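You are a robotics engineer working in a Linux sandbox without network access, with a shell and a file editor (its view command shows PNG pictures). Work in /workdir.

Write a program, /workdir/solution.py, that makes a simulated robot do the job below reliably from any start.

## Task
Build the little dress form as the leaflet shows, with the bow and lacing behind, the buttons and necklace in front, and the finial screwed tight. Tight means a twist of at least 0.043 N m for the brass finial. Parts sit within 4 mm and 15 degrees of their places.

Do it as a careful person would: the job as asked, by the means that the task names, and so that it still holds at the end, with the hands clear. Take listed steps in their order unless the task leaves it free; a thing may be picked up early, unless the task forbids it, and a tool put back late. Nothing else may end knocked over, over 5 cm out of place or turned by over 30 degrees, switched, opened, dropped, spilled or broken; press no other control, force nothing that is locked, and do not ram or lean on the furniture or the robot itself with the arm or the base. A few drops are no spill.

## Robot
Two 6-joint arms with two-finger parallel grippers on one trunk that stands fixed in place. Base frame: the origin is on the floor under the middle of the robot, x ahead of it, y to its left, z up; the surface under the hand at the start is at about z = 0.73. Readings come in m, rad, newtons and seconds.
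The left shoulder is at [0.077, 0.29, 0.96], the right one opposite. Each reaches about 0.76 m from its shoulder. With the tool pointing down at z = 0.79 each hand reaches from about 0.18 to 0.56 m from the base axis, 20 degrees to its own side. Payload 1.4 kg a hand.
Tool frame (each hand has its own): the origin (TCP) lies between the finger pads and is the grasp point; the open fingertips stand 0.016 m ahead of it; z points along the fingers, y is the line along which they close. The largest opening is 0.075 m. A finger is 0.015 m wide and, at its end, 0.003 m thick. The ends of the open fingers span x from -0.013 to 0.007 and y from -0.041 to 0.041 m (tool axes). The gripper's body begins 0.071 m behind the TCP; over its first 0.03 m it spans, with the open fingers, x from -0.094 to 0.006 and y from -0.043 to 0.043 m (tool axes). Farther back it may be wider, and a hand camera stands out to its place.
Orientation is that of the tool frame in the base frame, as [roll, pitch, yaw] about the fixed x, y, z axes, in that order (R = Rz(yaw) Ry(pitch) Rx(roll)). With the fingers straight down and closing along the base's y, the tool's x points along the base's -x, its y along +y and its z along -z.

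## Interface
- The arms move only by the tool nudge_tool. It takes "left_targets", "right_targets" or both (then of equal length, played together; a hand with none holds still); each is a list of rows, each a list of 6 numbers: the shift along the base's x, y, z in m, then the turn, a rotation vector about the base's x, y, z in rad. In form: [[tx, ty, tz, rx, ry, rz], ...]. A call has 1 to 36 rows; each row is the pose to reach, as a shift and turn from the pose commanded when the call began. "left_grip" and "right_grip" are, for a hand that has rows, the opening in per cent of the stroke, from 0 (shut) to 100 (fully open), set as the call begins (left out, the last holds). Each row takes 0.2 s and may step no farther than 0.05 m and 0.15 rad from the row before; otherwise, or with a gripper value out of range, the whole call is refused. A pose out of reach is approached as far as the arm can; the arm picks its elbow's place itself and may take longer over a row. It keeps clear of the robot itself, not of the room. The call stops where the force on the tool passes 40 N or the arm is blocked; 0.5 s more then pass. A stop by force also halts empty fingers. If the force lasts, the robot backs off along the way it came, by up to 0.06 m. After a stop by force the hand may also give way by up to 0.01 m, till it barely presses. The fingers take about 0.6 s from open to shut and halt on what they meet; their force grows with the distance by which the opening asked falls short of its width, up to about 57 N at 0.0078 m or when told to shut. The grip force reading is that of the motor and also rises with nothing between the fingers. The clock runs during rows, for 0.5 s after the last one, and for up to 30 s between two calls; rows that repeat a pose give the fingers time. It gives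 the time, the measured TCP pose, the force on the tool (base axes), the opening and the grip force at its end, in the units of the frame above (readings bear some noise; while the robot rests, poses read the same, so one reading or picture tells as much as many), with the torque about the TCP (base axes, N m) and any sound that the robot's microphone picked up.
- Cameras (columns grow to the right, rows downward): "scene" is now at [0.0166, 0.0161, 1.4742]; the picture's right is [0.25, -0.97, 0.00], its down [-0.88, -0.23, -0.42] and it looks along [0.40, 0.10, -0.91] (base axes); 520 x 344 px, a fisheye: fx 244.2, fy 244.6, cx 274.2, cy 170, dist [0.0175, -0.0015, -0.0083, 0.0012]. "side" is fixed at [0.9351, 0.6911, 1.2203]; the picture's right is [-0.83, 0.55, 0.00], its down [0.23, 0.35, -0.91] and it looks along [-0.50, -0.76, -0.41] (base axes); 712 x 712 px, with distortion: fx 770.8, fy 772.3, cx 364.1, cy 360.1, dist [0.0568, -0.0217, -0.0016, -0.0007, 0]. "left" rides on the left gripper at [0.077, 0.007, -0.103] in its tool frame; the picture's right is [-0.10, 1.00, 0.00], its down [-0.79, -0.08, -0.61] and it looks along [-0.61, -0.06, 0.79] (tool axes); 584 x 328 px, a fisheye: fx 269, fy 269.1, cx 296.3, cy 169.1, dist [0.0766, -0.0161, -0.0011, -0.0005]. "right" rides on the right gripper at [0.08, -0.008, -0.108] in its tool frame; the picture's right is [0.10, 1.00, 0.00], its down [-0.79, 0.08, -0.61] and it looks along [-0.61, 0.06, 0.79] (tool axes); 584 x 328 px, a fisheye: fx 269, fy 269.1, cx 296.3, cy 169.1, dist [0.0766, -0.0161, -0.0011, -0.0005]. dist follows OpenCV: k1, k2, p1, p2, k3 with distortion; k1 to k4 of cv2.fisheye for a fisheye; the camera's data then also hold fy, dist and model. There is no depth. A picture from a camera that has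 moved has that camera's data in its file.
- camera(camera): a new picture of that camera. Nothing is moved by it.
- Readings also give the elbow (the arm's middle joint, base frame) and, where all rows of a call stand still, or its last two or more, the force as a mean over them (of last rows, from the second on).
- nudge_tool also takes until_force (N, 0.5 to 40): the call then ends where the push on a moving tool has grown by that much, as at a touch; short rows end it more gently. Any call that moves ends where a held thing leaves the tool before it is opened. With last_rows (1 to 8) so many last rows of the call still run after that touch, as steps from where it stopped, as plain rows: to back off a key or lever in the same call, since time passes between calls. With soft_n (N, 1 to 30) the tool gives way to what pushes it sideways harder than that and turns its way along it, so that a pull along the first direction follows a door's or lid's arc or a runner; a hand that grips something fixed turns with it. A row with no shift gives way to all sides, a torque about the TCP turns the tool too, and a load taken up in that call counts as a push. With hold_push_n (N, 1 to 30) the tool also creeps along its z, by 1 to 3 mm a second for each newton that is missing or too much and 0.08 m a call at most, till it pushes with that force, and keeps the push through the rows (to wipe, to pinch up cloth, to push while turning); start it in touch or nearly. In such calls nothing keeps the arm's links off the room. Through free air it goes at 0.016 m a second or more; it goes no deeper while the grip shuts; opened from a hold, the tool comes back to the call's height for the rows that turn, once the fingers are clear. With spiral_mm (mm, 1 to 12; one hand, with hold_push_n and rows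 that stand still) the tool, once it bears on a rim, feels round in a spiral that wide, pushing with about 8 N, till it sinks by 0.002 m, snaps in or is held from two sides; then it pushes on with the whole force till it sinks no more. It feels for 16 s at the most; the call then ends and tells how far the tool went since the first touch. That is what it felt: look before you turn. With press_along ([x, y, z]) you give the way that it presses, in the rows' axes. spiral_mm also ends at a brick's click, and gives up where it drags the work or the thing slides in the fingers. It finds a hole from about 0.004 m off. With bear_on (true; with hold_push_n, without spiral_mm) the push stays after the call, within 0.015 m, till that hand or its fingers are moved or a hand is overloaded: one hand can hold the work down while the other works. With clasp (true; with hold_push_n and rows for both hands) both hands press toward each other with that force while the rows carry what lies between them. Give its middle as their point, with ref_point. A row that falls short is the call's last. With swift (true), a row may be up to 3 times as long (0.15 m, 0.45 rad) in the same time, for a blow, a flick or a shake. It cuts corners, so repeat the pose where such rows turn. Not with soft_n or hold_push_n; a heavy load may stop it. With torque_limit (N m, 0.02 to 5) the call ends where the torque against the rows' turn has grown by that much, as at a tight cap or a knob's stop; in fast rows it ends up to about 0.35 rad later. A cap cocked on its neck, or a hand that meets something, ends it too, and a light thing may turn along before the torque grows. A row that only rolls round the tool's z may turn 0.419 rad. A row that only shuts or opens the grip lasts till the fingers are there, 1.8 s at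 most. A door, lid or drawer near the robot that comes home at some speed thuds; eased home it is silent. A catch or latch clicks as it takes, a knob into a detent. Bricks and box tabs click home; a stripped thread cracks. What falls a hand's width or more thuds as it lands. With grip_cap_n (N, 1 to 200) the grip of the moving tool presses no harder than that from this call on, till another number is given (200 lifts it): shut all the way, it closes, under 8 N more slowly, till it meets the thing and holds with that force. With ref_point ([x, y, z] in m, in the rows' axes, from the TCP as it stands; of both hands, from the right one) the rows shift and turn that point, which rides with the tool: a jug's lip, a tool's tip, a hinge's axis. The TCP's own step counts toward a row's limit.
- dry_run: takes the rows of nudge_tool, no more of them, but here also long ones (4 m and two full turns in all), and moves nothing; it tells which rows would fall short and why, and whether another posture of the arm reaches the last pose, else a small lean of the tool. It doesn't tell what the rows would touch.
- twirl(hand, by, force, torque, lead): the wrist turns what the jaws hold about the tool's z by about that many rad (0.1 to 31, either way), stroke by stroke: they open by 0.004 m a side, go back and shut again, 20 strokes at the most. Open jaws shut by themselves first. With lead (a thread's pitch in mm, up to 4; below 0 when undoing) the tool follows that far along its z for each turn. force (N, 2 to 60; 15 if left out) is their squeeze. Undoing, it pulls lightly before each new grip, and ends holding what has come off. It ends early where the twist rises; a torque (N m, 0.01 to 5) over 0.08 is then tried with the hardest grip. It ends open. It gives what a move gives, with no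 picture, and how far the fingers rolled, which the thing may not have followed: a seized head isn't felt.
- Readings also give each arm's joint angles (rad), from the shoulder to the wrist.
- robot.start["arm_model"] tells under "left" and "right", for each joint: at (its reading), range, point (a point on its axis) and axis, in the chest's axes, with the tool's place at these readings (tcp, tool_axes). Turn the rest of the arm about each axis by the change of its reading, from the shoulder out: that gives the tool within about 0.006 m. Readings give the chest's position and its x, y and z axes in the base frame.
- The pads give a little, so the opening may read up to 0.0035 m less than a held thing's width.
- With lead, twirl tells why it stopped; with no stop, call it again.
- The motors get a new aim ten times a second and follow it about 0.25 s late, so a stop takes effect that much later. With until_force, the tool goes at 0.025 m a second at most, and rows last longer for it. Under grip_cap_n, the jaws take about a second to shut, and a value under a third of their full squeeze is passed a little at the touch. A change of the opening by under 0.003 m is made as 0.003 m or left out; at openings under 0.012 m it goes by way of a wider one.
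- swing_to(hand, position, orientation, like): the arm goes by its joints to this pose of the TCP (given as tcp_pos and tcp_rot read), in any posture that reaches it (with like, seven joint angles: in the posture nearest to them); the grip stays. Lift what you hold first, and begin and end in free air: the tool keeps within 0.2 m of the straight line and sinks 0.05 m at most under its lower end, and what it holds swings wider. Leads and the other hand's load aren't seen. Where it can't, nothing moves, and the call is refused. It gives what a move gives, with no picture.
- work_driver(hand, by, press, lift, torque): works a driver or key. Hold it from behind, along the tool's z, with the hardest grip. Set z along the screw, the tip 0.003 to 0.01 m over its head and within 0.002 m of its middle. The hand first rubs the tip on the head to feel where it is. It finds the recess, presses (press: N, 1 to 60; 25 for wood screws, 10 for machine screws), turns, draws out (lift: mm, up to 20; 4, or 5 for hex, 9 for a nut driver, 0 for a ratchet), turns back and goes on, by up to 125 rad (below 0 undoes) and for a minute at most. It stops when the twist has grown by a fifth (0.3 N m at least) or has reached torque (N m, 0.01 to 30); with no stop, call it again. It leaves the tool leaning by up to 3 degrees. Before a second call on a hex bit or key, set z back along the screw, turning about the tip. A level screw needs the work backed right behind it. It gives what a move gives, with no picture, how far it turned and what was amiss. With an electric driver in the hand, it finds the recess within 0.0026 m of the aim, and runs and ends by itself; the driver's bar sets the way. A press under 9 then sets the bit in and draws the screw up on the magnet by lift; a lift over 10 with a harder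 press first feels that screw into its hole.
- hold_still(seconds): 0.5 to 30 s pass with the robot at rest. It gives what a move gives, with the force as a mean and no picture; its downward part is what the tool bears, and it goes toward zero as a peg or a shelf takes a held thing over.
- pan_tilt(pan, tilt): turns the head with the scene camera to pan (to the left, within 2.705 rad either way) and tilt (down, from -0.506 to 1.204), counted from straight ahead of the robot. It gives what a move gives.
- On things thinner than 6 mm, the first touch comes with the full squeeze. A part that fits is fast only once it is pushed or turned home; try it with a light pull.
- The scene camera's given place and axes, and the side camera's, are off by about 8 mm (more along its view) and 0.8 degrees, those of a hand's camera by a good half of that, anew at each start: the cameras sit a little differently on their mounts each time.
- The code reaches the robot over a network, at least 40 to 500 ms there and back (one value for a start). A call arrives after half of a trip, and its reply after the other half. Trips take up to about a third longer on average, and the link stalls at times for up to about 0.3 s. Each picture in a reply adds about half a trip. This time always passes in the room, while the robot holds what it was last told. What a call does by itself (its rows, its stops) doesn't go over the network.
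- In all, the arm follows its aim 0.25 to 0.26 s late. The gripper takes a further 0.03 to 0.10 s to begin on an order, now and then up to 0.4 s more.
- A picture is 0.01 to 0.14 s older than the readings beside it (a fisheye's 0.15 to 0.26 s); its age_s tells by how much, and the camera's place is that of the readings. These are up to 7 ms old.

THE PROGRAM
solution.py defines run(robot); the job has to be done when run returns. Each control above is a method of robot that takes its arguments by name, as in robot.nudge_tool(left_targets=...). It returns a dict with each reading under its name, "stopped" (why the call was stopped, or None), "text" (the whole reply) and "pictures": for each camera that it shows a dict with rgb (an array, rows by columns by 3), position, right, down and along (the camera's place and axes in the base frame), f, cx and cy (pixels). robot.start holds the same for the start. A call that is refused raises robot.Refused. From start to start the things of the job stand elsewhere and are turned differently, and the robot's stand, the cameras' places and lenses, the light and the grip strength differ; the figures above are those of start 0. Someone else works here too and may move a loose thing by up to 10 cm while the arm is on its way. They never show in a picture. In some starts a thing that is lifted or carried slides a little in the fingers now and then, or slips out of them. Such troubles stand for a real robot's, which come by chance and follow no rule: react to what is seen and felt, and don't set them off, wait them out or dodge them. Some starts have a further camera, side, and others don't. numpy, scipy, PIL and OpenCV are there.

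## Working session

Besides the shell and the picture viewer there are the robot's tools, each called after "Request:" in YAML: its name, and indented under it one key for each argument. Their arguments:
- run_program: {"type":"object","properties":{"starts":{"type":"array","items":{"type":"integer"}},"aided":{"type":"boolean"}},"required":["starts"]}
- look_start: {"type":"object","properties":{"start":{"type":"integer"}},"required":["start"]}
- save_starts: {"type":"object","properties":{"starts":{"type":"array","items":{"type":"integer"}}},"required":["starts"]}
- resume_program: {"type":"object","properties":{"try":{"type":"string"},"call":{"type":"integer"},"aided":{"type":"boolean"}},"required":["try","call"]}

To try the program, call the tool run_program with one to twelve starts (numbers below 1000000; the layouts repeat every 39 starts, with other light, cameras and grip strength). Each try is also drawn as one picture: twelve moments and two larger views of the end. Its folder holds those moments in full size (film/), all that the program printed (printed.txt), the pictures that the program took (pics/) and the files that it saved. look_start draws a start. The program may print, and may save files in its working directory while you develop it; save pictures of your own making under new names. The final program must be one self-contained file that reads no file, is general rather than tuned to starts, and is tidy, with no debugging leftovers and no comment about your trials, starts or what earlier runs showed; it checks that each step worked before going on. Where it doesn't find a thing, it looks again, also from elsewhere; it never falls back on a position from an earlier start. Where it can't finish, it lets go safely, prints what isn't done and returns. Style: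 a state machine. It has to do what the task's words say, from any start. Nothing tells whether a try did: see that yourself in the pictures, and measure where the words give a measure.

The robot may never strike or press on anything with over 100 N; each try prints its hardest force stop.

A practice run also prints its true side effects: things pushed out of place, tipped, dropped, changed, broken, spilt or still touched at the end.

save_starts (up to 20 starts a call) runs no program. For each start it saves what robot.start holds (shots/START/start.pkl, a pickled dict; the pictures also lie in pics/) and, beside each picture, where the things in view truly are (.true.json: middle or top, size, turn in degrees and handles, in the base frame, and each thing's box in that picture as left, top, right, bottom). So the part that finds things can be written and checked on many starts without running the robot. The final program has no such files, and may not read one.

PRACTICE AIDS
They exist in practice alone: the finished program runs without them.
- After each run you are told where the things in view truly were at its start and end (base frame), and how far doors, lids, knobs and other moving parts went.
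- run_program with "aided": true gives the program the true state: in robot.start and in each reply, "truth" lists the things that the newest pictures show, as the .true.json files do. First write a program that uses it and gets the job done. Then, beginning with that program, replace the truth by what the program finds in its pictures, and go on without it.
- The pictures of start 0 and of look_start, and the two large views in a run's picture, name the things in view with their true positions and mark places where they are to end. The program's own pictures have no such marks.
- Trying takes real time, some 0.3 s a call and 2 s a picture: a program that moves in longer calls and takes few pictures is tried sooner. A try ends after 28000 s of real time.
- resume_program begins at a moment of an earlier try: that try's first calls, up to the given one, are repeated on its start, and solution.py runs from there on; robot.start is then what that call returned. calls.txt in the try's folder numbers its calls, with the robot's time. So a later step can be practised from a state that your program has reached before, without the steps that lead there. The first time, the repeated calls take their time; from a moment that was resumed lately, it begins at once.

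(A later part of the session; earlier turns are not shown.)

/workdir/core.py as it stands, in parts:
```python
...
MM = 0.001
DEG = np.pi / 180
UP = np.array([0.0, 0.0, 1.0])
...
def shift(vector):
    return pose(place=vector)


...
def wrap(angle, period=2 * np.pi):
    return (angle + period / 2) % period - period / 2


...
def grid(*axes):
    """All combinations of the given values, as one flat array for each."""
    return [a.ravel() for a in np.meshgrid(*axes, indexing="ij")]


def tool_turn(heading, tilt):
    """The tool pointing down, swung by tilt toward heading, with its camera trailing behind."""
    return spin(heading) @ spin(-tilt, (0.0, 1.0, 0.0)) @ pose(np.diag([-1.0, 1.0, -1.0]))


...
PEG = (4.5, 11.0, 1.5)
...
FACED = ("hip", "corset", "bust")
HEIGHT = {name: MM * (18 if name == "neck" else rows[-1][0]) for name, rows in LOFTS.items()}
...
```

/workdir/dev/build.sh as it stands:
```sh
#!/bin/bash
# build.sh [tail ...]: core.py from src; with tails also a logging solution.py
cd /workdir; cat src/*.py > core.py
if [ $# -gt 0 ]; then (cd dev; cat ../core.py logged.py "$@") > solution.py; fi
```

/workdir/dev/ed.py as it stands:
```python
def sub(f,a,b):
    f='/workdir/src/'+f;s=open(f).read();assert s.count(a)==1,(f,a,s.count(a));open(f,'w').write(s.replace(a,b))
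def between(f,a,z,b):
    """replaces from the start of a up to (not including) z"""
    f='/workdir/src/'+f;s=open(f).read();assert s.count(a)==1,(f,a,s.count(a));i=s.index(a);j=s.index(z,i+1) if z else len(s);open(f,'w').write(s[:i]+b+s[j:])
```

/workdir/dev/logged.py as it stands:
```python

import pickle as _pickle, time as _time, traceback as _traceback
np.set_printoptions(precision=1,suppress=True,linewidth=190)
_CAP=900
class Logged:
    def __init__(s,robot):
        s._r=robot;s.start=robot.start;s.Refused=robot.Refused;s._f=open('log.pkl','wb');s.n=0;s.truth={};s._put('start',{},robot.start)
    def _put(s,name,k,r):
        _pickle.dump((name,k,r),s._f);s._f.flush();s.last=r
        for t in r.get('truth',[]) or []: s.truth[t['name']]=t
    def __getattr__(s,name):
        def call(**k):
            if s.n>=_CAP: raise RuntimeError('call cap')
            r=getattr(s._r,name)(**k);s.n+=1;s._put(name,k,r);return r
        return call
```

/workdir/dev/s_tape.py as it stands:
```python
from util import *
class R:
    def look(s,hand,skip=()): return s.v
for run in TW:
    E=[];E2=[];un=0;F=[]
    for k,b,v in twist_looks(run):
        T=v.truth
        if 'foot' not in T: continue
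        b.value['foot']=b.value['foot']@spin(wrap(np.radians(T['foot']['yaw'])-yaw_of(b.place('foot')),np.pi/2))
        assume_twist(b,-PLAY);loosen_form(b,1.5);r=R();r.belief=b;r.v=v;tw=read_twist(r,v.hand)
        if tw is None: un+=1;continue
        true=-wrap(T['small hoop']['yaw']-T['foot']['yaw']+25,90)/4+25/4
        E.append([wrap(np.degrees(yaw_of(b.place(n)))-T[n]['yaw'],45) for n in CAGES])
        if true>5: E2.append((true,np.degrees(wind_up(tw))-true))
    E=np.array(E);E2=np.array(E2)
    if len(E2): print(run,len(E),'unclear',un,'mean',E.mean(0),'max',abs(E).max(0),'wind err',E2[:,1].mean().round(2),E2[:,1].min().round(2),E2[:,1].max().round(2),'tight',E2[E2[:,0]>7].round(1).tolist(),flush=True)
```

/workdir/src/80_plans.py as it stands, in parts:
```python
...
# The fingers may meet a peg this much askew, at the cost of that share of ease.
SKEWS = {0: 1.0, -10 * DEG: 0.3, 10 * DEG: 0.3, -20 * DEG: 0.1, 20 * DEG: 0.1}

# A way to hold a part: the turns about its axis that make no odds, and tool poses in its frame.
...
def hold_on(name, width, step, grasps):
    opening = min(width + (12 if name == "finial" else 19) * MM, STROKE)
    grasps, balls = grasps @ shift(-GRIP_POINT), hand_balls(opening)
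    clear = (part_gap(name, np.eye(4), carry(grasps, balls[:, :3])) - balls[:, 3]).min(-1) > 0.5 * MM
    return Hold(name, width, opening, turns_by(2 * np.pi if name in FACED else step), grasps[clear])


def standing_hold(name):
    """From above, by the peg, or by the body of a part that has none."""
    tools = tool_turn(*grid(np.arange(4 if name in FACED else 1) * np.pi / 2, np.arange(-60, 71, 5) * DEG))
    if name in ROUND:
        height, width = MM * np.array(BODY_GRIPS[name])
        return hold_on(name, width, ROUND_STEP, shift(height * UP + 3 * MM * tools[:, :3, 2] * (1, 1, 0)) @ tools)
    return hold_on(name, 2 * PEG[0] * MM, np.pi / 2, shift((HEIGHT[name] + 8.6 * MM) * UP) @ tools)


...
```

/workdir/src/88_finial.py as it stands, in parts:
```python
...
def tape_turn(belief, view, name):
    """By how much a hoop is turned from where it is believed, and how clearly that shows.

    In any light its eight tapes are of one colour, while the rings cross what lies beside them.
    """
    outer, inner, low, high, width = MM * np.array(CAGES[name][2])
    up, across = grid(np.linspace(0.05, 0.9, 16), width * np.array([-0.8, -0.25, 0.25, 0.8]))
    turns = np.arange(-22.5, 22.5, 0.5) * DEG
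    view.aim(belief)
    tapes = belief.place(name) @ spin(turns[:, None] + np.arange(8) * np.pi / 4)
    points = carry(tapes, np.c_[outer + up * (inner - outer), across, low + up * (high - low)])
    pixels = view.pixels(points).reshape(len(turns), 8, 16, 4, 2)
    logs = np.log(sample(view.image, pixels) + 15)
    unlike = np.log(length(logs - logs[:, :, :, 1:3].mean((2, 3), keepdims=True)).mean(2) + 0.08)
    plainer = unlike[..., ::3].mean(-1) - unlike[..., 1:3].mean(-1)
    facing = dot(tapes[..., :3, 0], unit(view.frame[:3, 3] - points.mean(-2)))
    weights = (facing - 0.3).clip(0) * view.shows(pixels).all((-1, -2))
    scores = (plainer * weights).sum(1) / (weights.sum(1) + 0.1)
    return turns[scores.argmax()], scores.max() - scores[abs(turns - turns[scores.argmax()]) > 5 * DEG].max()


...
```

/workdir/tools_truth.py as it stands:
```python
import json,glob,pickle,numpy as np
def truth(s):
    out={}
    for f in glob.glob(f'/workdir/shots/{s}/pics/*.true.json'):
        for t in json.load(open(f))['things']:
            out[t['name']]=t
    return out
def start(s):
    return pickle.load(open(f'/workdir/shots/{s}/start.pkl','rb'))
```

```bash
cd /workdir/dev; export OMP_NUM_THREADS=1 OPENBLAS_NUM_THREADS=1; python3 - <<'EOF'
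from ed import *
sub('80_plans.py','''SKEWS = {0: 1.0, -10 * DEG: 0.3, 10 * DEG: 0.3, -20 * DEG: 0.1, 20 * DEG: 0.1}
''','''SKEWS = {way * skew * DEG: share for skew, share in ((0, 1.0), (10, 0.3), (20, 0.1), (30, 0.04))
         for way in (-1, 1)}
# The tilts of a hand that grasps from above; the flattest ones reach farthest.
TILTS = np.r_[-60:50:5, 50:66:1.5, 70] * DEG
''')
sub('80_plans.py','''    tools = tool_turn(*grid(np.arange(4 if name in FACED else 1) * np.pi / 2, np.arange(-60, 71, 5) * DEG))
''','''    headings, tilts = grid(np.arange(4 if name in FACED else 1) * np.pi / 2, TILTS)
    tools = tool_turn(headings, tilts)
''')
sub('80_plans.py','''    return hold_on(name, 2 * PEG[0] * MM, np.pi / 2, shift((HEIGHT[name] + 8.6 * MM) * UP) @ tools)
''','''    by_tips = shift(np.outer(np.interp(tilts, [52 * DEG, 56 * DEG], [0, -2 * MM]), UP))
    return hold_on(name, 2 * PEG[0] * MM, np.pi / 2, shift((HEIGHT[name] + 8.6 * MM) * UP) @ tools @ by_tips)
''')
sub('88_finial.py','''    return turns[scores.argmax()], scores.max() - scores[abs(turns - turns[scores.argmax()]) > 5 * DEG].max()
''','''    best = turns[scores.argmax()]
    return best, scores.max() - scores[abs(wrap(turns - best, np.pi / 4)) > 5 * DEG].max()
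''')
EOF
bash build.sh; cd ..; for s in 3 4 8; do echo == $s; grep "STATE\|DROP\|found\|find_on" runs/031_start$s/notes.txt | grep -v "screw" | cut -c1-170 | awk '/DROP|recover/{n=9} n>0{print;n--}'; done; grep -n -B22 -A22 "doesn't go on" runs/031_start67/notes.txt | cut -c1-250
```

```text
== 3
[76 t140 c48] DROP column [344.6 -52.5 778.5]
[78 t143 c48] STATE recover the arm stopped: a held thing left the tool @f:2743 < travel:1521 < g:2699 < line_up:2181 < fit:2211 < fit:2582 < g:2699
[83 t156 c49] STATE examine 
[83 t156 c49] STATE decide 
[83 t156 c49] STATE search 
[92 t174 c56] found col:0.74
[92 t174 c57] STATE decide 
[92 t174 c57] STATE fetch column left ease 1.00 tilt 30 skew 0 seat
[102 t197 c59] STATE fit 
[125 t221 c62] STATE decide 
[269 t413 c85] DROP bust [615.2 106.5 831. ]
[271 t415 c85] STATE recover the arm stopped: a held thing left the tool @f:2743 < travel:1521 < g:2699 < line_up:2181 < fit:2211 < fit:2582 < g:2699
[273 t421 c85] STATE examine 
[273 t421 c85] STATE decide 
[273 t421 c85] STATE search 
[282 t440 c92] found bus:0.74
[282 t440 c93] STATE decide 
[282 t440 c93] STATE fetch bust left ease 0.96 tilt 35 skew 0 seat
[297 t467 c95] STATE fit 
[313 t486 c97] STATE decide 
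== 4
[111 t207 c47] DROP large hoop [510.5 -17.  795.2]
[113 t210 c47] STATE recover the arm stopped: a held thing left the tool @f:2743 < travel:1521 < g:2699 < line_up:2181 < fit:2211 < fit:2582 < g:2699
[115 t215 c47] STATE examine 
[115 t215 c47] STATE decide 
[115 t215 c47] STATE search 
[124 t238 c51] found lar:0.72
[124 t238 c52] STATE decide 
[124 t238 c53] STATE fetch large hoop right ease 1.00 tilt 30 skew 0 seat
[133 t254 c54] STATE fit 
[149 t276 c57] STATE decide 
[294 t482 c80] STATE recover the neck isn't where it was expected @confirm:1966 < pick:2054 < fetch:2558 < g:2699
[298 t495 c80] STATE examine 
[298 t495 c80] STATE decide 
[298 t495 c80] STATE search 
[307 t514 c85] found nec:0.77
[307 t514 c86] STATE decide 
[307 t514 c86] STATE fetch neck right ease 1.00 tilt 30 skew -30 seat
[317 t534 c87] STATE fit 
[318 t538 c89] DROP neck [521.2 -83.5 915.4]
[320 t540 c89] STATE recover the arm stopped: a held thing left the tool @f:2743 < travel:1521 < g:2699 < show_socket:2135 < fit:2576 < g:2699
[323 t548 c89] STATE examine 
[323 t548 c89] STATE decide 
[323 t548 c89] STATE search 
[332 t569 c93] found nec:0.75
[332 t569 c94] STATE decide 
[332 t569 c94] STATE fetch neck right ease 1.00 tilt 30 skew 0 seat
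[342 t586 c95] STATE fit 
[368 t621 c100] STATE decide 
== 8
[78 t138 c42] DROP corset [361.3 -84.7 778.9]
[80 t140 c42] STATE recover the arm stopped: a held thing left the tool @f:2743 < travel:1521 < g:2699 < put_down:2094 < stage:2562 < g:2699
[85 t152 c43] STATE examine 
[85 t152 c43] STATE decide 
[85 t152 c43] STATE search 
[94 t169 c50] found cor:0.67
[94 t169 c51] STATE decide 
[94 t169 c53] STATE fetch corset left ease 1.00 tilt 30 skew 0 spot [ 306.9 -126.5] lean 0
[104 t194 c54] STATE stage 
[112 t202 c55] STATE decide 
[208 t332 c72] DROP small hoop [510.9  56.6 869.5]
[210 t334 c72] STATE recover the arm stopped: a held thing left the tool @f:2743 < travel:1521 < g:2699 < line_up:2181 < fit:2211 < fit:2582 < g:2699
[212 t339 c72] STATE examine 
[212 t339 c72] STATE decide 
[212 t339 c72] STATE search 
[221 t357 c76] found sma:0.76
[221 t357 c77] STATE decide 
[221 t357 c78] STATE fetch small hoop left ease 1.00 tilt 30 skew 0 seat
[231 t377 c79] STATE fit 
[247 t396 c81] STATE decide 
71-[72 t148 c41] grip l 0 -> 7.8
72-[73 t150 c42] glide l miss [ 0.5 -0.2 -0. ] [-0.  -0.1 -0.1]
73-[74 t150 c42] look l boa:0.45/0.25/165 col:0.92/0.66/112 || foo(7.8,2.8,0.6|2|0/0) col(8.1,3.2,0.5|0|0/0)
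74-[74 t150 c42] STATE fit 
75-[75 t156 c42] travel r off [ 0.1 -0.2  0.2 -0.2  0.3  0.2]
76-[76 t158 c42] travel l off [-0.1 -0.2  0.5 -0.4 -0.4 -0.2]
77-[77 t163 c42] travel r off [-0.1 -0.3 -0.2  0.9 -0.3 -0.1]
78-[77 t163 c42] watch True
79-[78 t163 c42] look l boa:0.72/0.64/108 col:0.96/0.74/115 || foo(7.8,2.8,0.6|1|0/0) col(6.9,3.8,0.9|0|0/0)
80-[79 t163 c43] look r rig:0.97/0.84/108 boa:0.40/0.14/92 col:0.97/0.83/64 || foo(7.7,2.9,0.6|1|0/0) col(7.5,3.0,0.1|0|0/0)
81-[80 t166 c43] glide l miss [-0.1 -0.3  1.2] [-0.1 -0.1 -0.1]
82-[81 t166 c43] look l boa:0.71/0.61/102 col:0.94/0.72/112 || foo(7.7,2.9,0.6|2|0/0) col(7.8,3.0,0.1|0|1/0)
83-[82 t166 c43] look r rig:0.97/0.84/108 boa:0.39/0.13/84 col:0.93/0.64/66 || foo(7.7,3.0,0.6|1|0/0) col(7.8,2.9,-0.3|0|1/0)
84-[83 t169 c43] glide l miss [-0.6 -0.1 -1. ] [ 0.2  0.2 -0.1]
85-[84 t169 c44] look l boa:0.69/0.60/102 col:0.96/0.74/115 || foo(7.7,3.0,0.6|2|0/0) col(7.9,2.8,0.0|0|0/0)
86-[85 t169 c44] look r rig:0.96/0.82/108 boa:0.40/0.14/84 col:0.94/0.70/63 || foo(7.7,3.0,0.6|2|0/0) col(7.9,2.8,-0.2|1|0/0)
87-[86 t172 c44] glide l miss [ 0.2 -0.9 -0.9] [-0.1 -0.  -0.1]
88-[87 t172 c44] look l boa:0.70/0.60/102 col:0.92/0.72/115 || foo(7.7,3.0,0.6|2|0/0) col(8.2,2.3,-0.3|1|0/1)
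89-[88 t172 c44] look r rig:0.97/0.85/108 boa:0.42/0.14/84 col:0.94/0.74/63 || foo(7.7,3.0,0.6|2|0/0) col(8.2,2.3,-0.2|1|0/1)
90-[89 t175 c44] glide l miss [ 0.6 -0.   2.4] [-0.1 -0.3  0.1]
91-[90 t176 c44] glide l miss [-0.1 -0.3  1.9] [-0.1 -0.2  0. ]
92-[91 t177 c44] glide l miss [-0.1 -0.5  5.1] [-0.1  0.1 -0. ]
93:[91 t177 c44] STATE recover the column doesn't go on @lower:2205 < fit:2213 < fit:2582 < g:2699
94-[92 t180 c44] glide l miss [ 0.4 -0.6 -2.4] [ 0.   0.2 -0.1]
95-[93 t184 c45] travel r off [ 0.2  0.2 -0.2 -0.1  0.4  0.5]
96-[93 t184 c45] STATE decide 
97-[93 t184 c45] STATE fit 
98-[94 t186 c45] travel l off [-0.   0.2 -0.4  0.3 -0.3  0. ]
99-[95 t191 c45] travel r off [-0.1 -0.1 -0.1  0.1 -0.3 -0.1]
100-[95 t191 c45] watch True
101-[96 t191 c45] look l boa:0.75/0.67/106 col:0.96/0.78/116 || foo(7.7,3.0,0.6|1|0/0) col(7.5,2.9,-0.4|1|0/1)
102-[97 t191 c46] look r rig:0.99/0.93/108 boa:0.44/0.20/91 col:0.94/0.75/65 || foo(7.5,3.0,0.6|2|0/0) col(7.7,2.5,-0.6|1|0/1)
103-[98 t195 c46] glide l miss [ 0.7  0.5 -1.1] [0.1 0.2 0.1]
104-[99 t195 c46] look l boa:0.74/0.63/96 col:0.92/0.68/114 || foo(7.5,3.0,0.6|2|0/0) col(8.1,2.7,-0.2|1|1/1)
105-[100 t195 c46] look r rig:0.99/0.94/108 boa:0.48/0.21/84 col:0.92/0.74/63 || foo(7.5,3.0,0.6|2|0/0) col(8.0,2.7,0.0|1|1/1)
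106-[101 t197 c46] glide l miss [ 0.7  0.1 -2.2] [ 0.1  0.  -0.1]
107-[102 t197 c47] look l boa:0.77/0.66/92 col:0.94/0.72/114 || foo(7.5,3.0,0.6|2|0/0) col(7.9,2.4,-0.3|1|0/1)
108-[103 t197 c47] look r rig:0.99/0.92/108 boa:0.49/0.22/83 col:0.92/0.75/61 || foo(7.5,3.0,0.6|2|0/0) col(8.1,2.1,-0.2|1|0/1)
109-[104 t200 c47] glide l miss [0.3 0.3 1.5] [-0.4 -0.4 -0. ]
110-[105 t202 c47] glide l miss [-0.2 -0.6  0.5] [ 0.1 -0.3 -0.1]
111-[106 t203 c47] grip l 28 -> 27.9
112-[107 t205 c47] glide l miss [ 0.1 -0.1 -2. ] [ 0.  0. -0.]
113-[108 t205 c47] look l lef:0.93/0.83/109 boa:0.74/0.66/108 col:0.87/0.65/125 || foo(7.5,3.0,0.6|2|0/0) col(7.3,2.7,0.6|2|0/0)
114-[109 t205 c47] look r rig:0.97/0.89/108 boa:0.48/0.22/83 col:0.94/0.71/77 || foo(7.5,3.0,0.6|2|0/0) col(7.5,2.4,0.2|0|1/0)
115-[109 t205 c47] STATE decide 
```

```bash
cd /workdir/dev; export OMP_NUM_THREADS=1 OPENBLAS_NUM_THREADS=1; sed -i 's/^_DROPS=.*/_DROPS={}/' x_full.py; bash build.sh x_full.py; python3 t_plan.py 0 6 26 13; python3 s_tape.py | tail -3
```

```text
0 fin>r45/-24:0.29(2s) nec>l30/30:0.89(3s) bus>l60/60:0.02[SK30](1s) || l30:1.0 l56:0.2[SK10] r30:1.0 l35:1.0 r35:0.3 r30:1.0 r30:1.0 r40:0.9 r45:0.7 8s
6 fin>r30/30:1.00(3s) fin>r-22/46:0.29(1s) bus>r30/30:1.00(2s) cor>r30/30:1.00(2s) || l30:1.0 l56:0.5 r30:1.0 l35:1.0 r35:0.3 r30:1.0 r30:1.0 r40:0.9 r45:0.7 12s
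26 fin>l-22/46:0.26(2s) bus>l45/45:0.79(1s) || l30:1.0 l45:0.2[SK-10] r30:1.0 l30:1.0 l30:1.0 r30:1.0 r30:1.0 r35:1.0 r50:0.7 6s
13 fin>l-22/49:0.09(1s) lar>r45/45:0.07[SK-20](1s) || l30:1.0 r30:1.0 r30:1.0 l35:1.0 r30:1.0 r30:1.0 r58:0.4 r35:1.0 r40:0.9 5s
031_start67 27 unclear 0 mean [0.23 0.02 0.01] max [0.83 0.77 0.81] wind err -0.06 -0.47 0.14 tight [[8.5, -0.2], [10.5, -0.5]]
031_start8 28 unclear 0 mean [-0.05  0.14  0.57] max [0.61 0.63 1.42] wind err -2.53 -22.55 -0.09 tight [[8.0, -0.3], [10.8, -0.4], [11.2, -0.4], [9.8, -0.4], [10.8, -0.6], [11.8, -0.4], [10.0, -0.4], [12.0, -0.8], [17.2, -16.6], [17.2, -22.5]]
031_start9 28 unclear 0 mean [-0.08 -0.29 -0.13] max [0.95 0.97 1.39] wind err -1.0 -16.22 0.2 tight [[7.5, -0.3], [7.8, -0.4], [8.0, 0.1], [8.2, -0.0], [10.0, -0.5], [10.8, -0.4], [10.8, 0.1], [11.2, -0.3], [17.0, -16.2]]
```

Request:
run_program:
  starts: [6,8,9,11,12,14]
  aided: true

```text
start 6: the program ran to its end; ended at 980 s after 599 calls; force stops 0; side effects: none; picture: runs/032_start6/film.png
truly, at the start (base frame, m): cast foot middle [0.509, -0.085, 0.752], turned -135.0 degrees; turned column middle [0.36, -0.071, 0.759], turned 1.0 degrees; large skirt hoop middle [0.697, 0.003, 0.755], turned -120.0 degrees; middle skirt hoop middle [0.459, -0.286, 0.755], turned -35.0 degrees; small skirt hoop middle [0.602, 0.14, 0.755], turned 101.0 degrees; hip block middle [0.337, -0.172, 0.758], turned 25.0 degrees; corset block middle [0.423, -0.144, 0.76], turned 70.0 degrees; bust block middle [0.44, -0.016, 0.761], turned 73.0 degrees; neck piece middle [0.536, -0.232, 0.752], turned 40.0 degrees; brass finial middle [0.452, 0.075, 0.739], turned 35.0 degrees
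truly, at the end (base frame, m): cast foot middle [0.509, -0.085, 0.752], turned -135.0 degrees; turned column middle [0.509, -0.085, 0.775], turned -50.0 degrees; large skirt hoop middle [0.509, -0.085, 0.801], turned 131.0 degrees; middle skirt hoop middle [0.509, -0.085, 0.823], turned 46.0 degrees; small skirt hoop middle [0.509, -0.085, 0.845], turned 46.0 degrees; hip block middle [0.512, -0.089, 0.87], turned -134.0 degrees; corset block middle [0.506, -0.084, 0.9], turned -138.0 degrees; bust block middle [0.506, -0.084, 0.933], turned -133.0 degrees; neck piece middle [0.509, -0.086, 0.958], turned 44.0 degrees; brass finial middle [0.509, -0.086, 0.973], turned -26.0 degrees
Setback: the left arm stopped: stopped in row 5 (left hand): the held thing left the tool; the commanded pose is now the measured one.
Setback: the bust isn't where it was expected.
The dress form is built.

start 8: the program ran to its end; ended at 1227 s after 553 calls; force stops 0; side effects: df corset is still touched; picture: runs/032_start8/film.png
truly, at the start (base frame, m): cast foot middle [0.412, -0.036, 0.752], turned -135.0 degrees; turned column middle [0.33, 0.068, 0.759], turned 148.0 degrees; large skirt hoop middle [0.599, 0.053, 0.755], turned -120.0 degrees; middle skirt hoop middle [0.352, -0.257, 0.755], turned 19.0 degrees; small skirt hoop middle [0.471, 0.116, 0.755], turned -105.0 degrees; hip block middle [0.294, 0.012, 0.758], turned 164.0 degrees; corset block middle [0.323, -0.069, 0.76], turned -128.0 degrees; bust block middle [0.559, 0.237, 0.761], turned 20.0 degrees; neck piece middle [0.412, -0.165, 0.752], turned -115.0 degrees; brass finial middle [0.376, 0.083, 0.748], turned 69.0 degrees; teal project board middle [0.433, -0.057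, 0.734], turned -135.0 degrees; dress form leaflet middle [0.63, -0.258, 0.863], turned -133.0 degrees
truly, at the end (base frame, m): cast foot middle [0.411, -0.036, 0.752], turned -135.0 degrees; turned column middle [0.425, -0.04, 0.779], turned 50.0 degrees; large skirt hoop middle [0.443, -0.045, 0.797], turned -130.0 degrees; middle skirt hoop middle [0.458, -0.05, 0.813], turned 124.0 degrees; small skirt hoop middle [0.473, -0.054, 0.828], turned -130.0 degrees; hip block middle [0.492, -0.062, 0.843], turned -130.0 degrees; corset block middle [0.509, -0.063, 0.869], turned -130.0 degrees; bust block middle [0.545, 0.032, 0.757], turned -7.0 degrees; neck piece middle [0.412, -0.165, 0.752], turned -115.0 degrees; brass finial middle [0.371, -0.146, 0.75], turned 108.0 degrees; teal project board middle [0.433, -0.057, 0.734], turned -135.0 degrees; dress form leaflet middle [0.63, -0.258, 0.863], turned -133.0 degrees
Setback: the small hoop isn't where it was expected.
Setback: the left arm stopped: stopped in row 11 (left hand): the held thing left the tool; the commanded pose is now the measured one.
Setback: the bust is out of reach as it seems to lie.
Setback: the bust is out of reach as it seems to lie.
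Setback: the bust is out of reach as it seems to lie.
Setback: the bust is out of reach as it seems to lie.
Setback: the bust is out of reach as it seems to lie.
Setback: the bust is out of reach as it seems to lie.
Setback: the bust is out of reach as it seems to lie.
Setback: the bust is out of reach as it seems to lie.
Setback: the bust is out of reach as it seems to lie.
Setback: the bust is out of reach as it seems to lie.
Setback: the bust is out of reach as it seems to lie.
Setback: the bust is out of reach as it seems to lie.
Setback: the bust is out of reach as it seems to lie.
Setback: the bust is out of reach as it seems to lie.
Setback: the bust is out of reach as it seems to lie.
Setback: the bust is out of reach as it seems to lie.
Setback: the bust is out of reach as it seems to lie.
Setback: the bust is out of reach as it seems to lie.
Setback: the bust is out of reach as it seems to lie.
Setback: a move was refused: row 1 steps farther than a row can; nothing moved.
Setback: a move was refused: row 1 steps farther than a row can; nothing moved.
Setback: a move was refused: row 1 steps farther than a row can; nothing moved.
Setback: a move was refused: row 1 steps farther than a row can; nothing moved.
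Setback: a move was refused: row 1 steps farther than a row can; nothing moved.
Setback: a move was refused: row 1 steps farther than a row can; nothing moved.
Not done: the column isn't fitted; the large hoop isn't fitted; the middle hoop isn't fitted; the small hoop isn't fitted; the hip isn't fitted; the corset isn't fitted; the bust isn't fitted; the neck isn't fitted; the finial isn't fitted.

start 9: the program ran to its end; ended at 1091 s after 636 calls; force stops 0; side effects: none; picture: runs/032_start9/film.png
truly, at the start (base frame, m): cast foot middle [0.467, -0.031, 0.752], turned -135.0 degrees; turned column middle [0.313, -0.004, 0.759], turned 132.0 degrees; large skirt hoop middle [0.654, 0.059, 0.755], turned -120.0 degrees; middle skirt hoop middle [0.401, -0.239, 0.755], turned -151.0 degrees; small skirt hoop middle [0.526, 0.121, 0.755], turned -105.0 degrees; hip block middle [0.296, -0.12, 0.758], turned 25.0 degrees; corset block middle [0.579, -0.077, 0.76], turned -160.0 degrees; bust block middle [0.677, 0.238, 0.761], turned -20.0 degrees; neck piece middle [0.387, -0.073, 0.752], turned 19.0 degrees; brass finial middle [0.433, 0.038, 0.748], turned 117.0 degrees; teal project board middle [0.488, -0.052, 0.734], turned -135.0 degrees; dress form leaflet middle [0.686, -0.262, 0.863], turned -135.0 degrees
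truly, at the end (base frame, m): cast foot middle [0.467, -0.031, 0.752], turned -135.0 degrees; turned column middle [0.467, -0.031, 0.775], turned 40.0 degrees; large skirt hoop middle [0.467, -0.031, 0.801], turned -137.0 degrees; middle skirt hoop middle [0.468, -0.031, 0.823], turned -44.0 degrees; small skirt hoop middle [0.468, -0.031, 0.845], turned -135.0 degrees; hip block middle [0.472, -0.034, 0.87], turned -136.0 degrees; corset block middle [0.466, -0.028, 0.9], turned -136.0 degrees; bust block middle [0.465, -0.028, 0.933], turned -133.0 degrees; neck piece middle [0.468, -0.031, 0.958], turned 45.0 degrees; brass finial middle [0.468, -0.031, 0.973], turned 119.0 degrees
Setback: the left arm stopped: stopped in row 5 (left hand): the held thing left the tool; the commanded pose is now the measured one.
Setback: the bust isn't where it was expected.
The dress form is built.

start 11: the program ran to its end; ended at 893 s after 539 calls; force stops 0; side effects: none; picture: runs/032_start11/film.png
truly, at the start (base frame, m): cast foot middle [0.474, 0.021, 0.752], turned -135.0 degrees; turned column middle [0.378, 0.069, 0.759], turned -34.0 degrees; large skirt hoop middle [0.661, 0.109, 0.755], turned -120.0 degrees; middle skirt hoop middle [0.385, -0.157, 0.755], turned 123.0 degrees; small skirt hoop middle [0.542, 0.24, 0.755], turned 16.0 degrees; hip block middle [0.302, -0.066, 0.758], turned 25.0 degrees; corset block middle [0.586, -0.026, 0.76], turned -160.0 degrees; bust block middle [0.63, 0.296, 0.761], turned -29.0 degrees; neck piece middle [0.521, -0.148, 0.752], turned -140.0 degrees; brass finial middle [0.411, 0.124, 0.748], turned 45.0 degrees; teal project board middle [0.495, 0.0, 0.734], turned -135.0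 degrees; dress form leaflet middle [0.695, -0.189, 0.863], turned -134.0 degrees
truly, at the end (base frame, m): cast foot middle [0.473, 0.022, 0.752], turned -140.0 degrees; turned column middle [0.473, 0.022, 0.775], turned -55.0 degrees; large skirt hoop middle [0.473, 0.022, 0.801], turned -144.0 degrees; middle skirt hoop middle [0.473, 0.022, 0.823], turned 131.0 degrees; small skirt hoop middle [0.473, 0.022, 0.845], turned -51.0 degrees; hip block middle [0.476, 0.019, 0.87], turned -139.0 degrees; corset block middle [0.471, 0.025, 0.9], turned -142.0 degrees; bust block middle [0.471, 0.025, 0.933], turned -138.0 degrees; neck piece middle [0.474, 0.022, 0.958], turned -51.0 degrees; brass finial middle [0.474, 0.022, 0.973], turned -96.0 degrees
The dress form is built.

start 12: the program ran to its end; ended at 837 s after 590 calls; force stops 0; side effects: none; picture: runs/032_start12/film.png
truly, at the start (base frame, m): cast foot middle [0.472, 0.034, 0.752], turned -135.0 degrees; turned column middle [0.338, 0.09, 0.759], turned 133.0 degrees; large skirt hoop middle [0.66, 0.121, 0.755], turned -120.0 degrees; middle skirt hoop middle [0.389, -0.153, 0.755], turned -155.0 degrees; small skirt hoop middle [0.533, 0.186, 0.755], turned -105.0 degrees; hip block middle [0.35, -0.006, 0.758], turned 133.0 degrees; corset block middle [0.584, -0.013, 0.76], turned -160.0 degrees; bust block middle [0.638, 0.327, 0.761], turned -127.0 degrees; neck piece middle [0.493, -0.108, 0.752], turned -113.0 degrees; brass finial middle [0.41, 0.154, 0.748], turned 68.0 degrees; teal project board middle [0.493, 0.013, 0.734], turned -135.0 degrees; dress form leaflet middle [0.675, -0.202, 0.863], turned -135.0 degrees
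truly, at the end (base frame, m): cast foot middle [0.472, 0.034, 0.752], turned -136.0 degrees; turned column middle [0.472, 0.034, 0.775], turned 39.0 degrees; large skirt hoop middle [0.472, 0.034, 0.801], turned -138.0 degrees; middle skirt hoop middle [0.472, 0.034, 0.823], turned -133.0 degrees; small skirt hoop middle [0.472, 0.034, 0.845], turned -133.0 degrees; hip block middle [0.475, 0.031, 0.87], turned -132.0 degrees; corset block middle [0.469, 0.037, 0.9], turned -135.0 degrees; bust block middle [0.469, 0.037, 0.933], turned -131.0 degrees; neck piece middle [0.471, 0.035, 0.958], turned -134.0 degrees; brass finial middle [0.471, 0.035, 0.973], turned 125.0 degrees
Setback: the middle hoop isn't where it was expected.
The dress form is built.

start 14: the program ran to its end; ended at 740 s after 432 calls; force stops 0; side effects: df finial on the floor; picture: runs/032_start14/film.png
truly, at the start (base frame, m): cast foot middle [0.438, -0.085, 0.752], turned -135.0 degrees; turned column middle [0.376, -0.01, 0.759], turned -112.0 degrees; large skirt hoop middle [0.626, 0.003, 0.755], turned -120.0 degrees; middle skirt hoop middle [0.368, -0.243, 0.755], turned 139.0 degrees; small skirt hoop middle [0.499, 0.067, 0.755], turned -105.0 degrees; hip block middle [0.267, -0.172, 0.758], turned 25.0 degrees; corset block middle [0.55, -0.132, 0.76], turned -160.0 degrees; bust block middle [0.577, 0.187, 0.761], turned -134.0 degrees; neck piece middle [0.477, -0.202, 0.752], turned -125.0 degrees; brass finial middle [0.364, 0.061, 0.739], turned -171.0 degrees; teal project board middle [0.46, -0.106, 0.734], turned -135.0 degrees; dress form leaflet middle [0.624, -0.329, 0.863], turned -136.0 degrees
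truly, at the end (base frame, m): cast foot middle [0.438, -0.085, 0.752], turned -135.0 degrees; turned column middle [0.438, -0.085, 0.775], turned -136.0 degrees; large skirt hoop middle [0.438, -0.085, 0.801], turned -136.0 degrees; middle skirt hoop middle [0.438, -0.085, 0.823], turned 43.0 degrees; small skirt hoop middle [0.437, -0.084, 0.845], turned -137.0 degrees; hip block middle [0.44, -0.088, 0.87], turned -137.0 degrees; corset block middle [0.434, -0.082, 0.9], turned -137.0 degrees; bust block middle [0.434, -0.082, 0.933], turned -138.0 degrees; neck piece middle [0.436, -0.084, 0.958], turned -137.0 degrees; brass finial middle [0.294, 0.17, 0.009], turned 180.0 degrees; dress form leaflet middle [0.624, -0.329, 0.863], turned -136.0 degrees
Setback: the finial isn't where it was expected.
Not found: finial.
Not done: the finial isn't fitted.
```

```bash
cd /workdir; for s in 6 8 9; do echo == $s; grep "STATE fetch" runs/032_start$s/notes.txt | cut -c1-150; grep -B24 -A3 "left the tool" runs/032_start$s/notes.txt | cut -c1-260; done
```

```text
== 6
[28 t48 c37] STATE fetch finial left ease 0.99 tilt 31 skew -30 spot [523.1  38.3] lean 90
[47 t105 c41] STATE fetch finial left ease 0.22 tilt 45 skew 30 spot [513.9  63.4] lean 21
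[72 t150 c49] STATE fetch finial left ease 0.09 tilt 45 skew 0 spot [574.6  68.3] lean 21
[96 t189 c55] STATE fetch bust right ease 1.00 tilt 30 skew 0 spot [ 362.1 -264.4] lean 0
[114 t221 c60] STATE fetch corset right ease 1.00 tilt 30 skew 0 spot [ 604.  -202.7] lean 0
[131 t248 c63] STATE fetch column right ease 1.00 tilt 30 skew 0 seat
[161 t285 c69] STATE fetch large hoop right ease 0.03 tilt 56 skew -20 seat
[193 t332 c77] STATE fetch middle hoop right ease 1.00 tilt 30 skew 0 seat
[220 t365 c82] STATE fetch small hoop left ease 0.89 tilt 40 skew 0 seat
[250 t402 c86] STATE fetch hip right ease 0.21 tilt 35 skew 0 seat
[273 t443 c90] STATE fetch corset right ease 1.00 tilt 30 skew 0 seat
[295 t473 c93] STATE fetch bust right ease 1.00 tilt 30 skew 0 seat
[309 t509 c104] STATE fetch bust right ease 1.00 tilt 30 skew 0 seat
[334 t549 c108] STATE fetch neck right ease 0.89 tilt 40 skew 0 seat
[365 t598 c113] STATE fetch finial right ease 0.67 tilt 50 skew -45 seat
[38 t90 c39] STATE stage 
[39 t95 c39] travel r off [ 0.5 -0.2  0.2 -0.5  0.4 -0. ]
[40 t98 c39] travel l off [-0.1 -0.1  0.3 -0.2 -0.3 -0.5]
[41 t98 c39] look l boa:0.75/0.43/97 fin:0.90/0.67/43 || foo(11.7,3.6,0.5|-5|0/0) fin(10.8,2.5,-0.1|-10|90/90)
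[42 t101 c39] glide l miss [ 0.1 -0.  -0.4] [ 0.1 -0.1 -0.1]
[43 t101 c39] look l boa:0.56/0.27/90 fin:0.89/0.68/45 || foo(11.7,3.6,0.5|-3|0/0) fin(11.1,2.3,0.6|21|90/89)
[44 t102 c39] glide l miss [-0.1 -0.6  0.3] [0.  0.1 0.1]
[45 t103 c39] grip l 30 -> 29.3
[46 t105 c39] glide l miss [ 0.6 -0.5 -1.2] [ 0.1  0.1 -0. ]
[47 t105 c40] look l lef:0.99/0.93/108 boa:0.76/0.48/99 fin:0.94/0.68/64 || foo(11.7,3.7,0.5|-4|0/0) fin(10.9,3.2,-0.3|-30|90/90)
[47 t105 c40] STATE decide 
[47 t105 c41] STATE fetch finial left ease 0.22 tilt 45 skew 30 spot [513.9  63.4] lean 21
[48 t110 c41] travel l off [ 0.2  0.2  0.  -0.1  0.1  0.4]
[49 t110 c41] look l lef:0.96/0.86/108 boa:0.30/0.14/155 fin:0.88/0.66/77 || foo(11.7,3.6,0.6|-4|0/0) fin(11.2,3.4,-0.4|-32|90/90)
[50 t113 c41] glide l miss [0.6 0.9 2. ] [-0.2 -0.   0.4]
[51 t113 c41] look l lef:0.98/0.87/108 boa:0.20/0.08/136 fin:0.88/0.62/77 || foo(11.6,3.6,0.6|-4|0/0) fin(11.1,3.4,-0.4|-33|90/90)
[52 t115 c41] glide l miss [0.7 0.5 1.2] [0.2 0.1 0.5]
[53 t115 c42] look l lef:0.97/0.86/108 boa:0.19/0.08/126 fin:0.87/0.58/74 || foo(11.6,3.6,0.6|-4|0/0) fin(11.2,3.5,-0.4|-33|91/90)
[54 t116 c42] glide l miss [ 1.2 -0.6  2. ] [-0.1 -0.4  0.2]
[55 t116 c42] look l lef:0.92/0.83/108 boa:0.20/0.08/123 fin:0.88/0.55/71 || foo(11.5,3.5,0.6|-4|0/0) fin(11.2,3.5,-0.4|-33|91/90)
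[56 t118 c42] glide l miss [ 0.  -0.8 -0.9] [-0.3  0.1 -0.2]
[57 t118 c42] look l lef:0.97/0.87/108 boa:0.21/0.05/118 fin:0.87/0.54/75 mid:0.47/0.24/67 || foo(11.5,3.5,0.6|-4|0/0) fin(11.2,3.4,-0.5|-34|91/90)
[58 t120 c42] grip l 14 -> 17.0
[59 t121 c42] grip l 0 -> 16.8
[60 t123 c42] STATE recover the left arm stopped: stopped in row 5 (left hand): the held thing left the tool; the commanded pose is now the measured one @command:1493 < follow:1508 < glide:1532 < g:2733 < pick:2074 < fetch:2592 < g:2733
[61 t124 c42] grip l 30 -> 30.0
[62 t126 c42] glide l miss [ 0.2 -0.1 -1.1] [0.  0.1 0. ]
[63 t130 c42] travel l off [ 0.2  0.4 -0.6  0.2 -0.1  0.1]
== 8
[28 t42 c39] STATE fetch finial left ease 0.28 tilt -28 skew -0 spot [ 378.6 -144.6] lean 21
[49 t100 c42] STATE fetch bust left ease 1.00 tilt 30 skew 0 spot [565.8 220.3] lean 0
[68 t124 c47] STATE fetch corset left ease 1.00 tilt 30 skew 0 spot [632.  166.3] lean 0
[85 t148 c50] STATE fetch column right ease 1.00 tilt 30 skew 0 seat
[110 t179 c56] STATE fetch large hoop left ease 0.96 tilt 35 skew 0 seat
[138 t214 c61] STATE fetch middle hoop right ease 1.00 tilt 30 skew 0 seat
[164 t250 c65] STATE fetch small hoop left ease 1.00 tilt 30 skew 0 seat
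[178 t282 c70] STATE fetch small hoop left ease 1.00 tilt 30 skew 0 seat
[203 t318 c75] STATE fetch hip left ease 1.00 tilt 30 skew 0 seat
[231 t352 c80] STATE fetch corset left ease 1.00 tilt 30 skew 0 seat
[260 t387 c84] STATE fetch bust left ease 1.00 tilt 30 skew 0 seat
[255 t382 c83] glide l miss [0.1 0.8 0.5] [0.1 0.2 0. ]
[256 t384 c83] glide l miss [ 0.4 -0.   1.5] [-0.1  0.1  0. ]
[257 t385 c83] grip l 28 -> 27.9
[258 t387 c83] glide l miss [ 1.3 -0.5 -1.3] [-0.1 -0.3 -0.1]
[259 t387 c83] look l lef:0.97/0.92/109 boa:0.99/0.96/108 sma:0.89/0.65/90 hip:0.89/0.67/89 cor:0.95/0.70/123 || foo(6.9,2.1,0.7|1|0/0) sma(7.3,2.5,0.5|0|0/0) hip(7.1,1.9,0.0|0|0/0) cor(6.8,2.4,0.1|0|0/0)
[260 t387 c83] look r rig:0.95/0.86/108 boa:0.75/0.52/28 sma:0.83/0.55/116 hip:0.91/0.74/58 cor:0.97/0.81/85 || foo(6.9,2.1,0.7|1|0/0) sma(7.3,2.4,0.5|-0|0/0) hip(7.1,1.8,-0.0|-0|0/0) cor(6.8,2.2,-0.1|0|0/0)
[260 t387 c83] STATE decide 
[260 t387 c84] STATE fetch bust left ease 1.00 tilt 30 skew 0 seat
[261 t392 c84] travel l off [-0.1 -0.  -0.1  0.1 -0.  -0.6]
[262 t392 c84] look l lef:0.99/0.93/109 boa:1.00/0.98/75 bus:0.94/0.74/113 || foo(6.9,2.1,0.7|1|0/0) hip(7.1,1.8,-0.0|-0|0/0) cor(6.8,2.2,-0.1|0|0/0) bus(7.1,1.9,0.6|1|0/0)
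[263 t393 c84] glide l miss [0.6 0.6 1.6] [ 0.2 -0.   0.1]
[264 t393 c84] look l lef:0.99/0.94/109 boa:1.00/0.97/71 bus:0.93/0.71/122 || foo(6.9,2.1,0.7|1|0/0) hip(7.1,1.8,-0.0|-0|0/0) cor(6.8,2.2,-0.1|0|0/0) bus(7.2,1.9,0.6|1|0/0)
[265 t395 c84] glide l miss [ 0.2 -0.1  1.6] [ 0.1  0.  -0.2]
[266 t395 c84] look l lef:0.99/0.94/109 boa:0.99/0.93/71 bus:0.91/0.67/124 || foo(6.9,2.2,0.7|1|0/0) hip(7.1,1.8,-0.0|-0|0/0) cor(6.8,2.2,-0.1|0|0/0) bus(7.2,1.9,0.6|1|0/0)
[267 t396 c84] glide l miss [-1.   0.  -1.9] [-0.1 -0.   0.1]
[268 t396 c85] look l lef:0.99/0.93/109 boa:0.99/0.95/70 bus:0.87/0.64/116 || foo(6.9,2.2,0.7|1|0/0) hip(7.1,1.8,-0.0|-0|0/0) cor(6.8,2.2,-0.1|0|0/0) bus(7.1,1.9,0.6|1|0/0)
[269 t398 c85] glide l miss [ 0.7 -0.8 -0.5] [-0.2 -0.3 -0. ]
[270 t398 c85] look l lef:0.99/0.94/109 boa:0.99/0.94/71 bus:0.88/0.66/119 || foo(6.9,2.2,0.7|1|0/0) hip(7.1,1.8,-0.0|-0|0/0) cor(6.8,2.2,-0.1|0|0/0) bus(7.1,1.9,0.6|1|0/0)
[271 t399 c85] glide l miss [ 0.9  0.7 -0.4] [0.3 0.1 0.4]
[272 t400 c85] grip l 0 -> 7.9
[273 t401 c85] glide l miss [ 1.3 -0.2 -1.4] [-0.   0.3  0.4]
[274 t401 c85] look l boa:1.00/0.98/68 bus:0.96/0.75/104 || foo(6.9,2.2,0.7|1|0/0) hip(7.1,1.8,-0.0|-0|0/0) cor(6.8,2.2,-0.1|0|0/0) bus(7.1,2.3,-0.8|2|1/0)
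[274 t401 c85] STATE fit 
[275 t406 c85] travel r off [-0.2 -0.5  0.5 -0.2 -0.2 -0.2]
[276 t409 c85] STATE recover the left arm stopped: stopped in row 11 (left hand): the held thing left the tool; the commanded pose is now the measured one @command:1493 < follow:1508 < travel:1521 < g:2733 < line_up:2186 < fit:2216 < fit:2616 < g:2733
[277 t410 c85] grip l 30 -> 30.0
[278 t414 c85] travel l off [-0.2  0.2 -0.3  0.1 -0.  -0. ]
[278 t414 c85] STATE examine 
== 9
[28 t50 c41] STATE fetch finial left ease 0.11 tilt 47 skew 0 spot [662.8 305.8] lean 11
[49 t116 c44] STATE fetch bust left ease 0.89 tilt 40 skew 0 spot [ 370.  -139.7] lean 0
[71 t160 c54] STATE fetch bust left ease 0.89 tilt 40 skew 0 spot [ 262.9 -228.6] lean 0
[91 t202 c57] STATE fetch column left ease 1.00 tilt 30 skew 0 seat
[121 t244 c64] STATE fetch large hoop left ease 0.79 tilt 40 skew 0 seat
[149 t285 c68] STATE fetch middle hoop right ease 1.00 tilt 30 skew 0 seat
[174 t326 c73] STATE fetch small hoop left ease 1.00 tilt 30 skew 0 seat
[200 t366 c78] STATE fetch hip right ease 0.21 tilt 40 skew 0 seat
[218 t399 c81] STATE fetch hip left ease 1.00 tilt 30 skew 0 seat
[247 t442 c86] STATE fetch corset right ease 1.00 tilt 30 skew 0 seat
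[276 t485 c90] STATE fetch bust right ease 1.00 tilt 30 skew 0 seat
[290 t523 c102] STATE fetch bust right ease 1.00 tilt 30 skew 0 seat
[315 t567 c106] STATE fetch neck right ease 0.27 tilt 40 skew -15 seat
[346 t619 c112] STATE fetch finial left ease 0.55 tilt 50 skew -15 seat
[38 t98 c42] grip l 14 -> 16.9
[39 t99 c42] grip l 0 -> 16.7
[40 t101 c42] glide l miss [ 0.3 -0.5 -0.5] [ 0.1  0.  -0.1]
[41 t101 c43] look l boa:0.32/0.14/141 fin:0.83/0.43/42 || foo(-4.8,-3.8,0.5|3|0/0) fin(-5.3,-2.5,0.0|-5|85/90)
[41 t101 c43] STATE stage 
[42 t108 c43] travel l off [ 0.2 -0.5  1.1 -0.6  0.2  0.1]
[43 t108 c43] look l boa:1.00/0.97/47 fin:0.92/0.76/43 || foo(-4.8,-3.9,0.5|3|0/0) fin(-4.2,-4.8,0.8|1|13/13)
[44 t111 c43] glide l miss [-0.5 -0.1 -0.3] [0.4 0.1 0.1]
[45 t111 c43] look l boa:0.99/0.94/42 fin:0.94/0.76/43 || foo(-4.8,-3.8,0.5|3|0/0) fin(-4.7,-4.6,0.4|1|11/11)
[46 t113 c43] glide l miss [ 1.3 -0.1  1.4] [-0.2 -0.4 -0.1]
[47 t114 c43] grip l 30 -> 29.7
[48 t116 c43] glide l miss [ 0.3  0.1 -1.2] [-0.  -0.1 -0.1]
[49 t116 c43] look l lef:0.97/0.86/108 boa:1.00/0.99/46 fin:0.88/0.64/62 || foo(-4.8,-3.8,0.5|3|0/0) fin(-4.0,-5.3,-0.3|1|0/0)
[49 t116 c43] STATE decide 
[49 t116 c44] STATE fetch bust left ease 0.89 tilt 40 skew 0 spot [ 370.  -139.7] lean 0
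[50 t122 c44] travel l off [ 0.   0.7 -1.6  1.5  0.3 -0. ]
[51 t122 c44] look l lef:1.00/0.97/108 boa:0.93/0.69/81 bus:0.95/0.72/114 || foo(-4.8,-3.9,0.5|3|0/0) bus(-4.5,-5.2,0.5|-2|0/0)
[52 t125 c44] glide l miss [ 1.4 -0.4  3.7] [ 0.2 -0.2 -0.1]
[53 t125 c45] look l lef:1.00/0.97/108 boa:0.72/0.45/77 bus:0.91/0.62/119 || foo(-4.8,-3.9,0.5|3|0/0) bus(-4.7,-5.2,0.4|-1|0/0)
[54 t127 c45] glide l miss [-0.8 -0.7  1.2] [0.1 0.1 0. ]
[55 t127 c45] look l lef:1.00/0.98/108 boa:0.66/0.41/76 bus:0.89/0.62/119 || foo(-4.8,-4.0,0.5|3|0/0) bus(-4.7,-5.3,0.4|-1|0/0)
[56 t129 c45] glide l miss [0.2 0.1 1.4] [ 0.2 -0.2 -0.4]
[57 t129 c45] look l lef:1.00/0.98/108 boa:0.64/0.40/79 bus:0.91/0.65/121 || foo(-4.8,-4.0,0.5|3|0/0) bus(-4.7,-5.3,0.4|-1|0/0)
[58 t130 c45] grip l 0 -> 8.0
[59 t132 c45] STATE recover the left arm stopped: stopped in row 5 (left hand): the held thing left the tool; the commanded pose is now the measured one @command:1493 < follow:1508 < glide:1532 < g:2733 < pick:2074 < fetch:2592 < g:2733
[60 t135 c45] grip l 30 -> 30.0
[61 t137 c45] glide l miss [ 0.2  0.5 -1.8] [-0.1  0.2  0. ]
[62 t141 c45] travel l off [-0.1  0.3 -0.2 -0.2 -0.1 -0.1]
```

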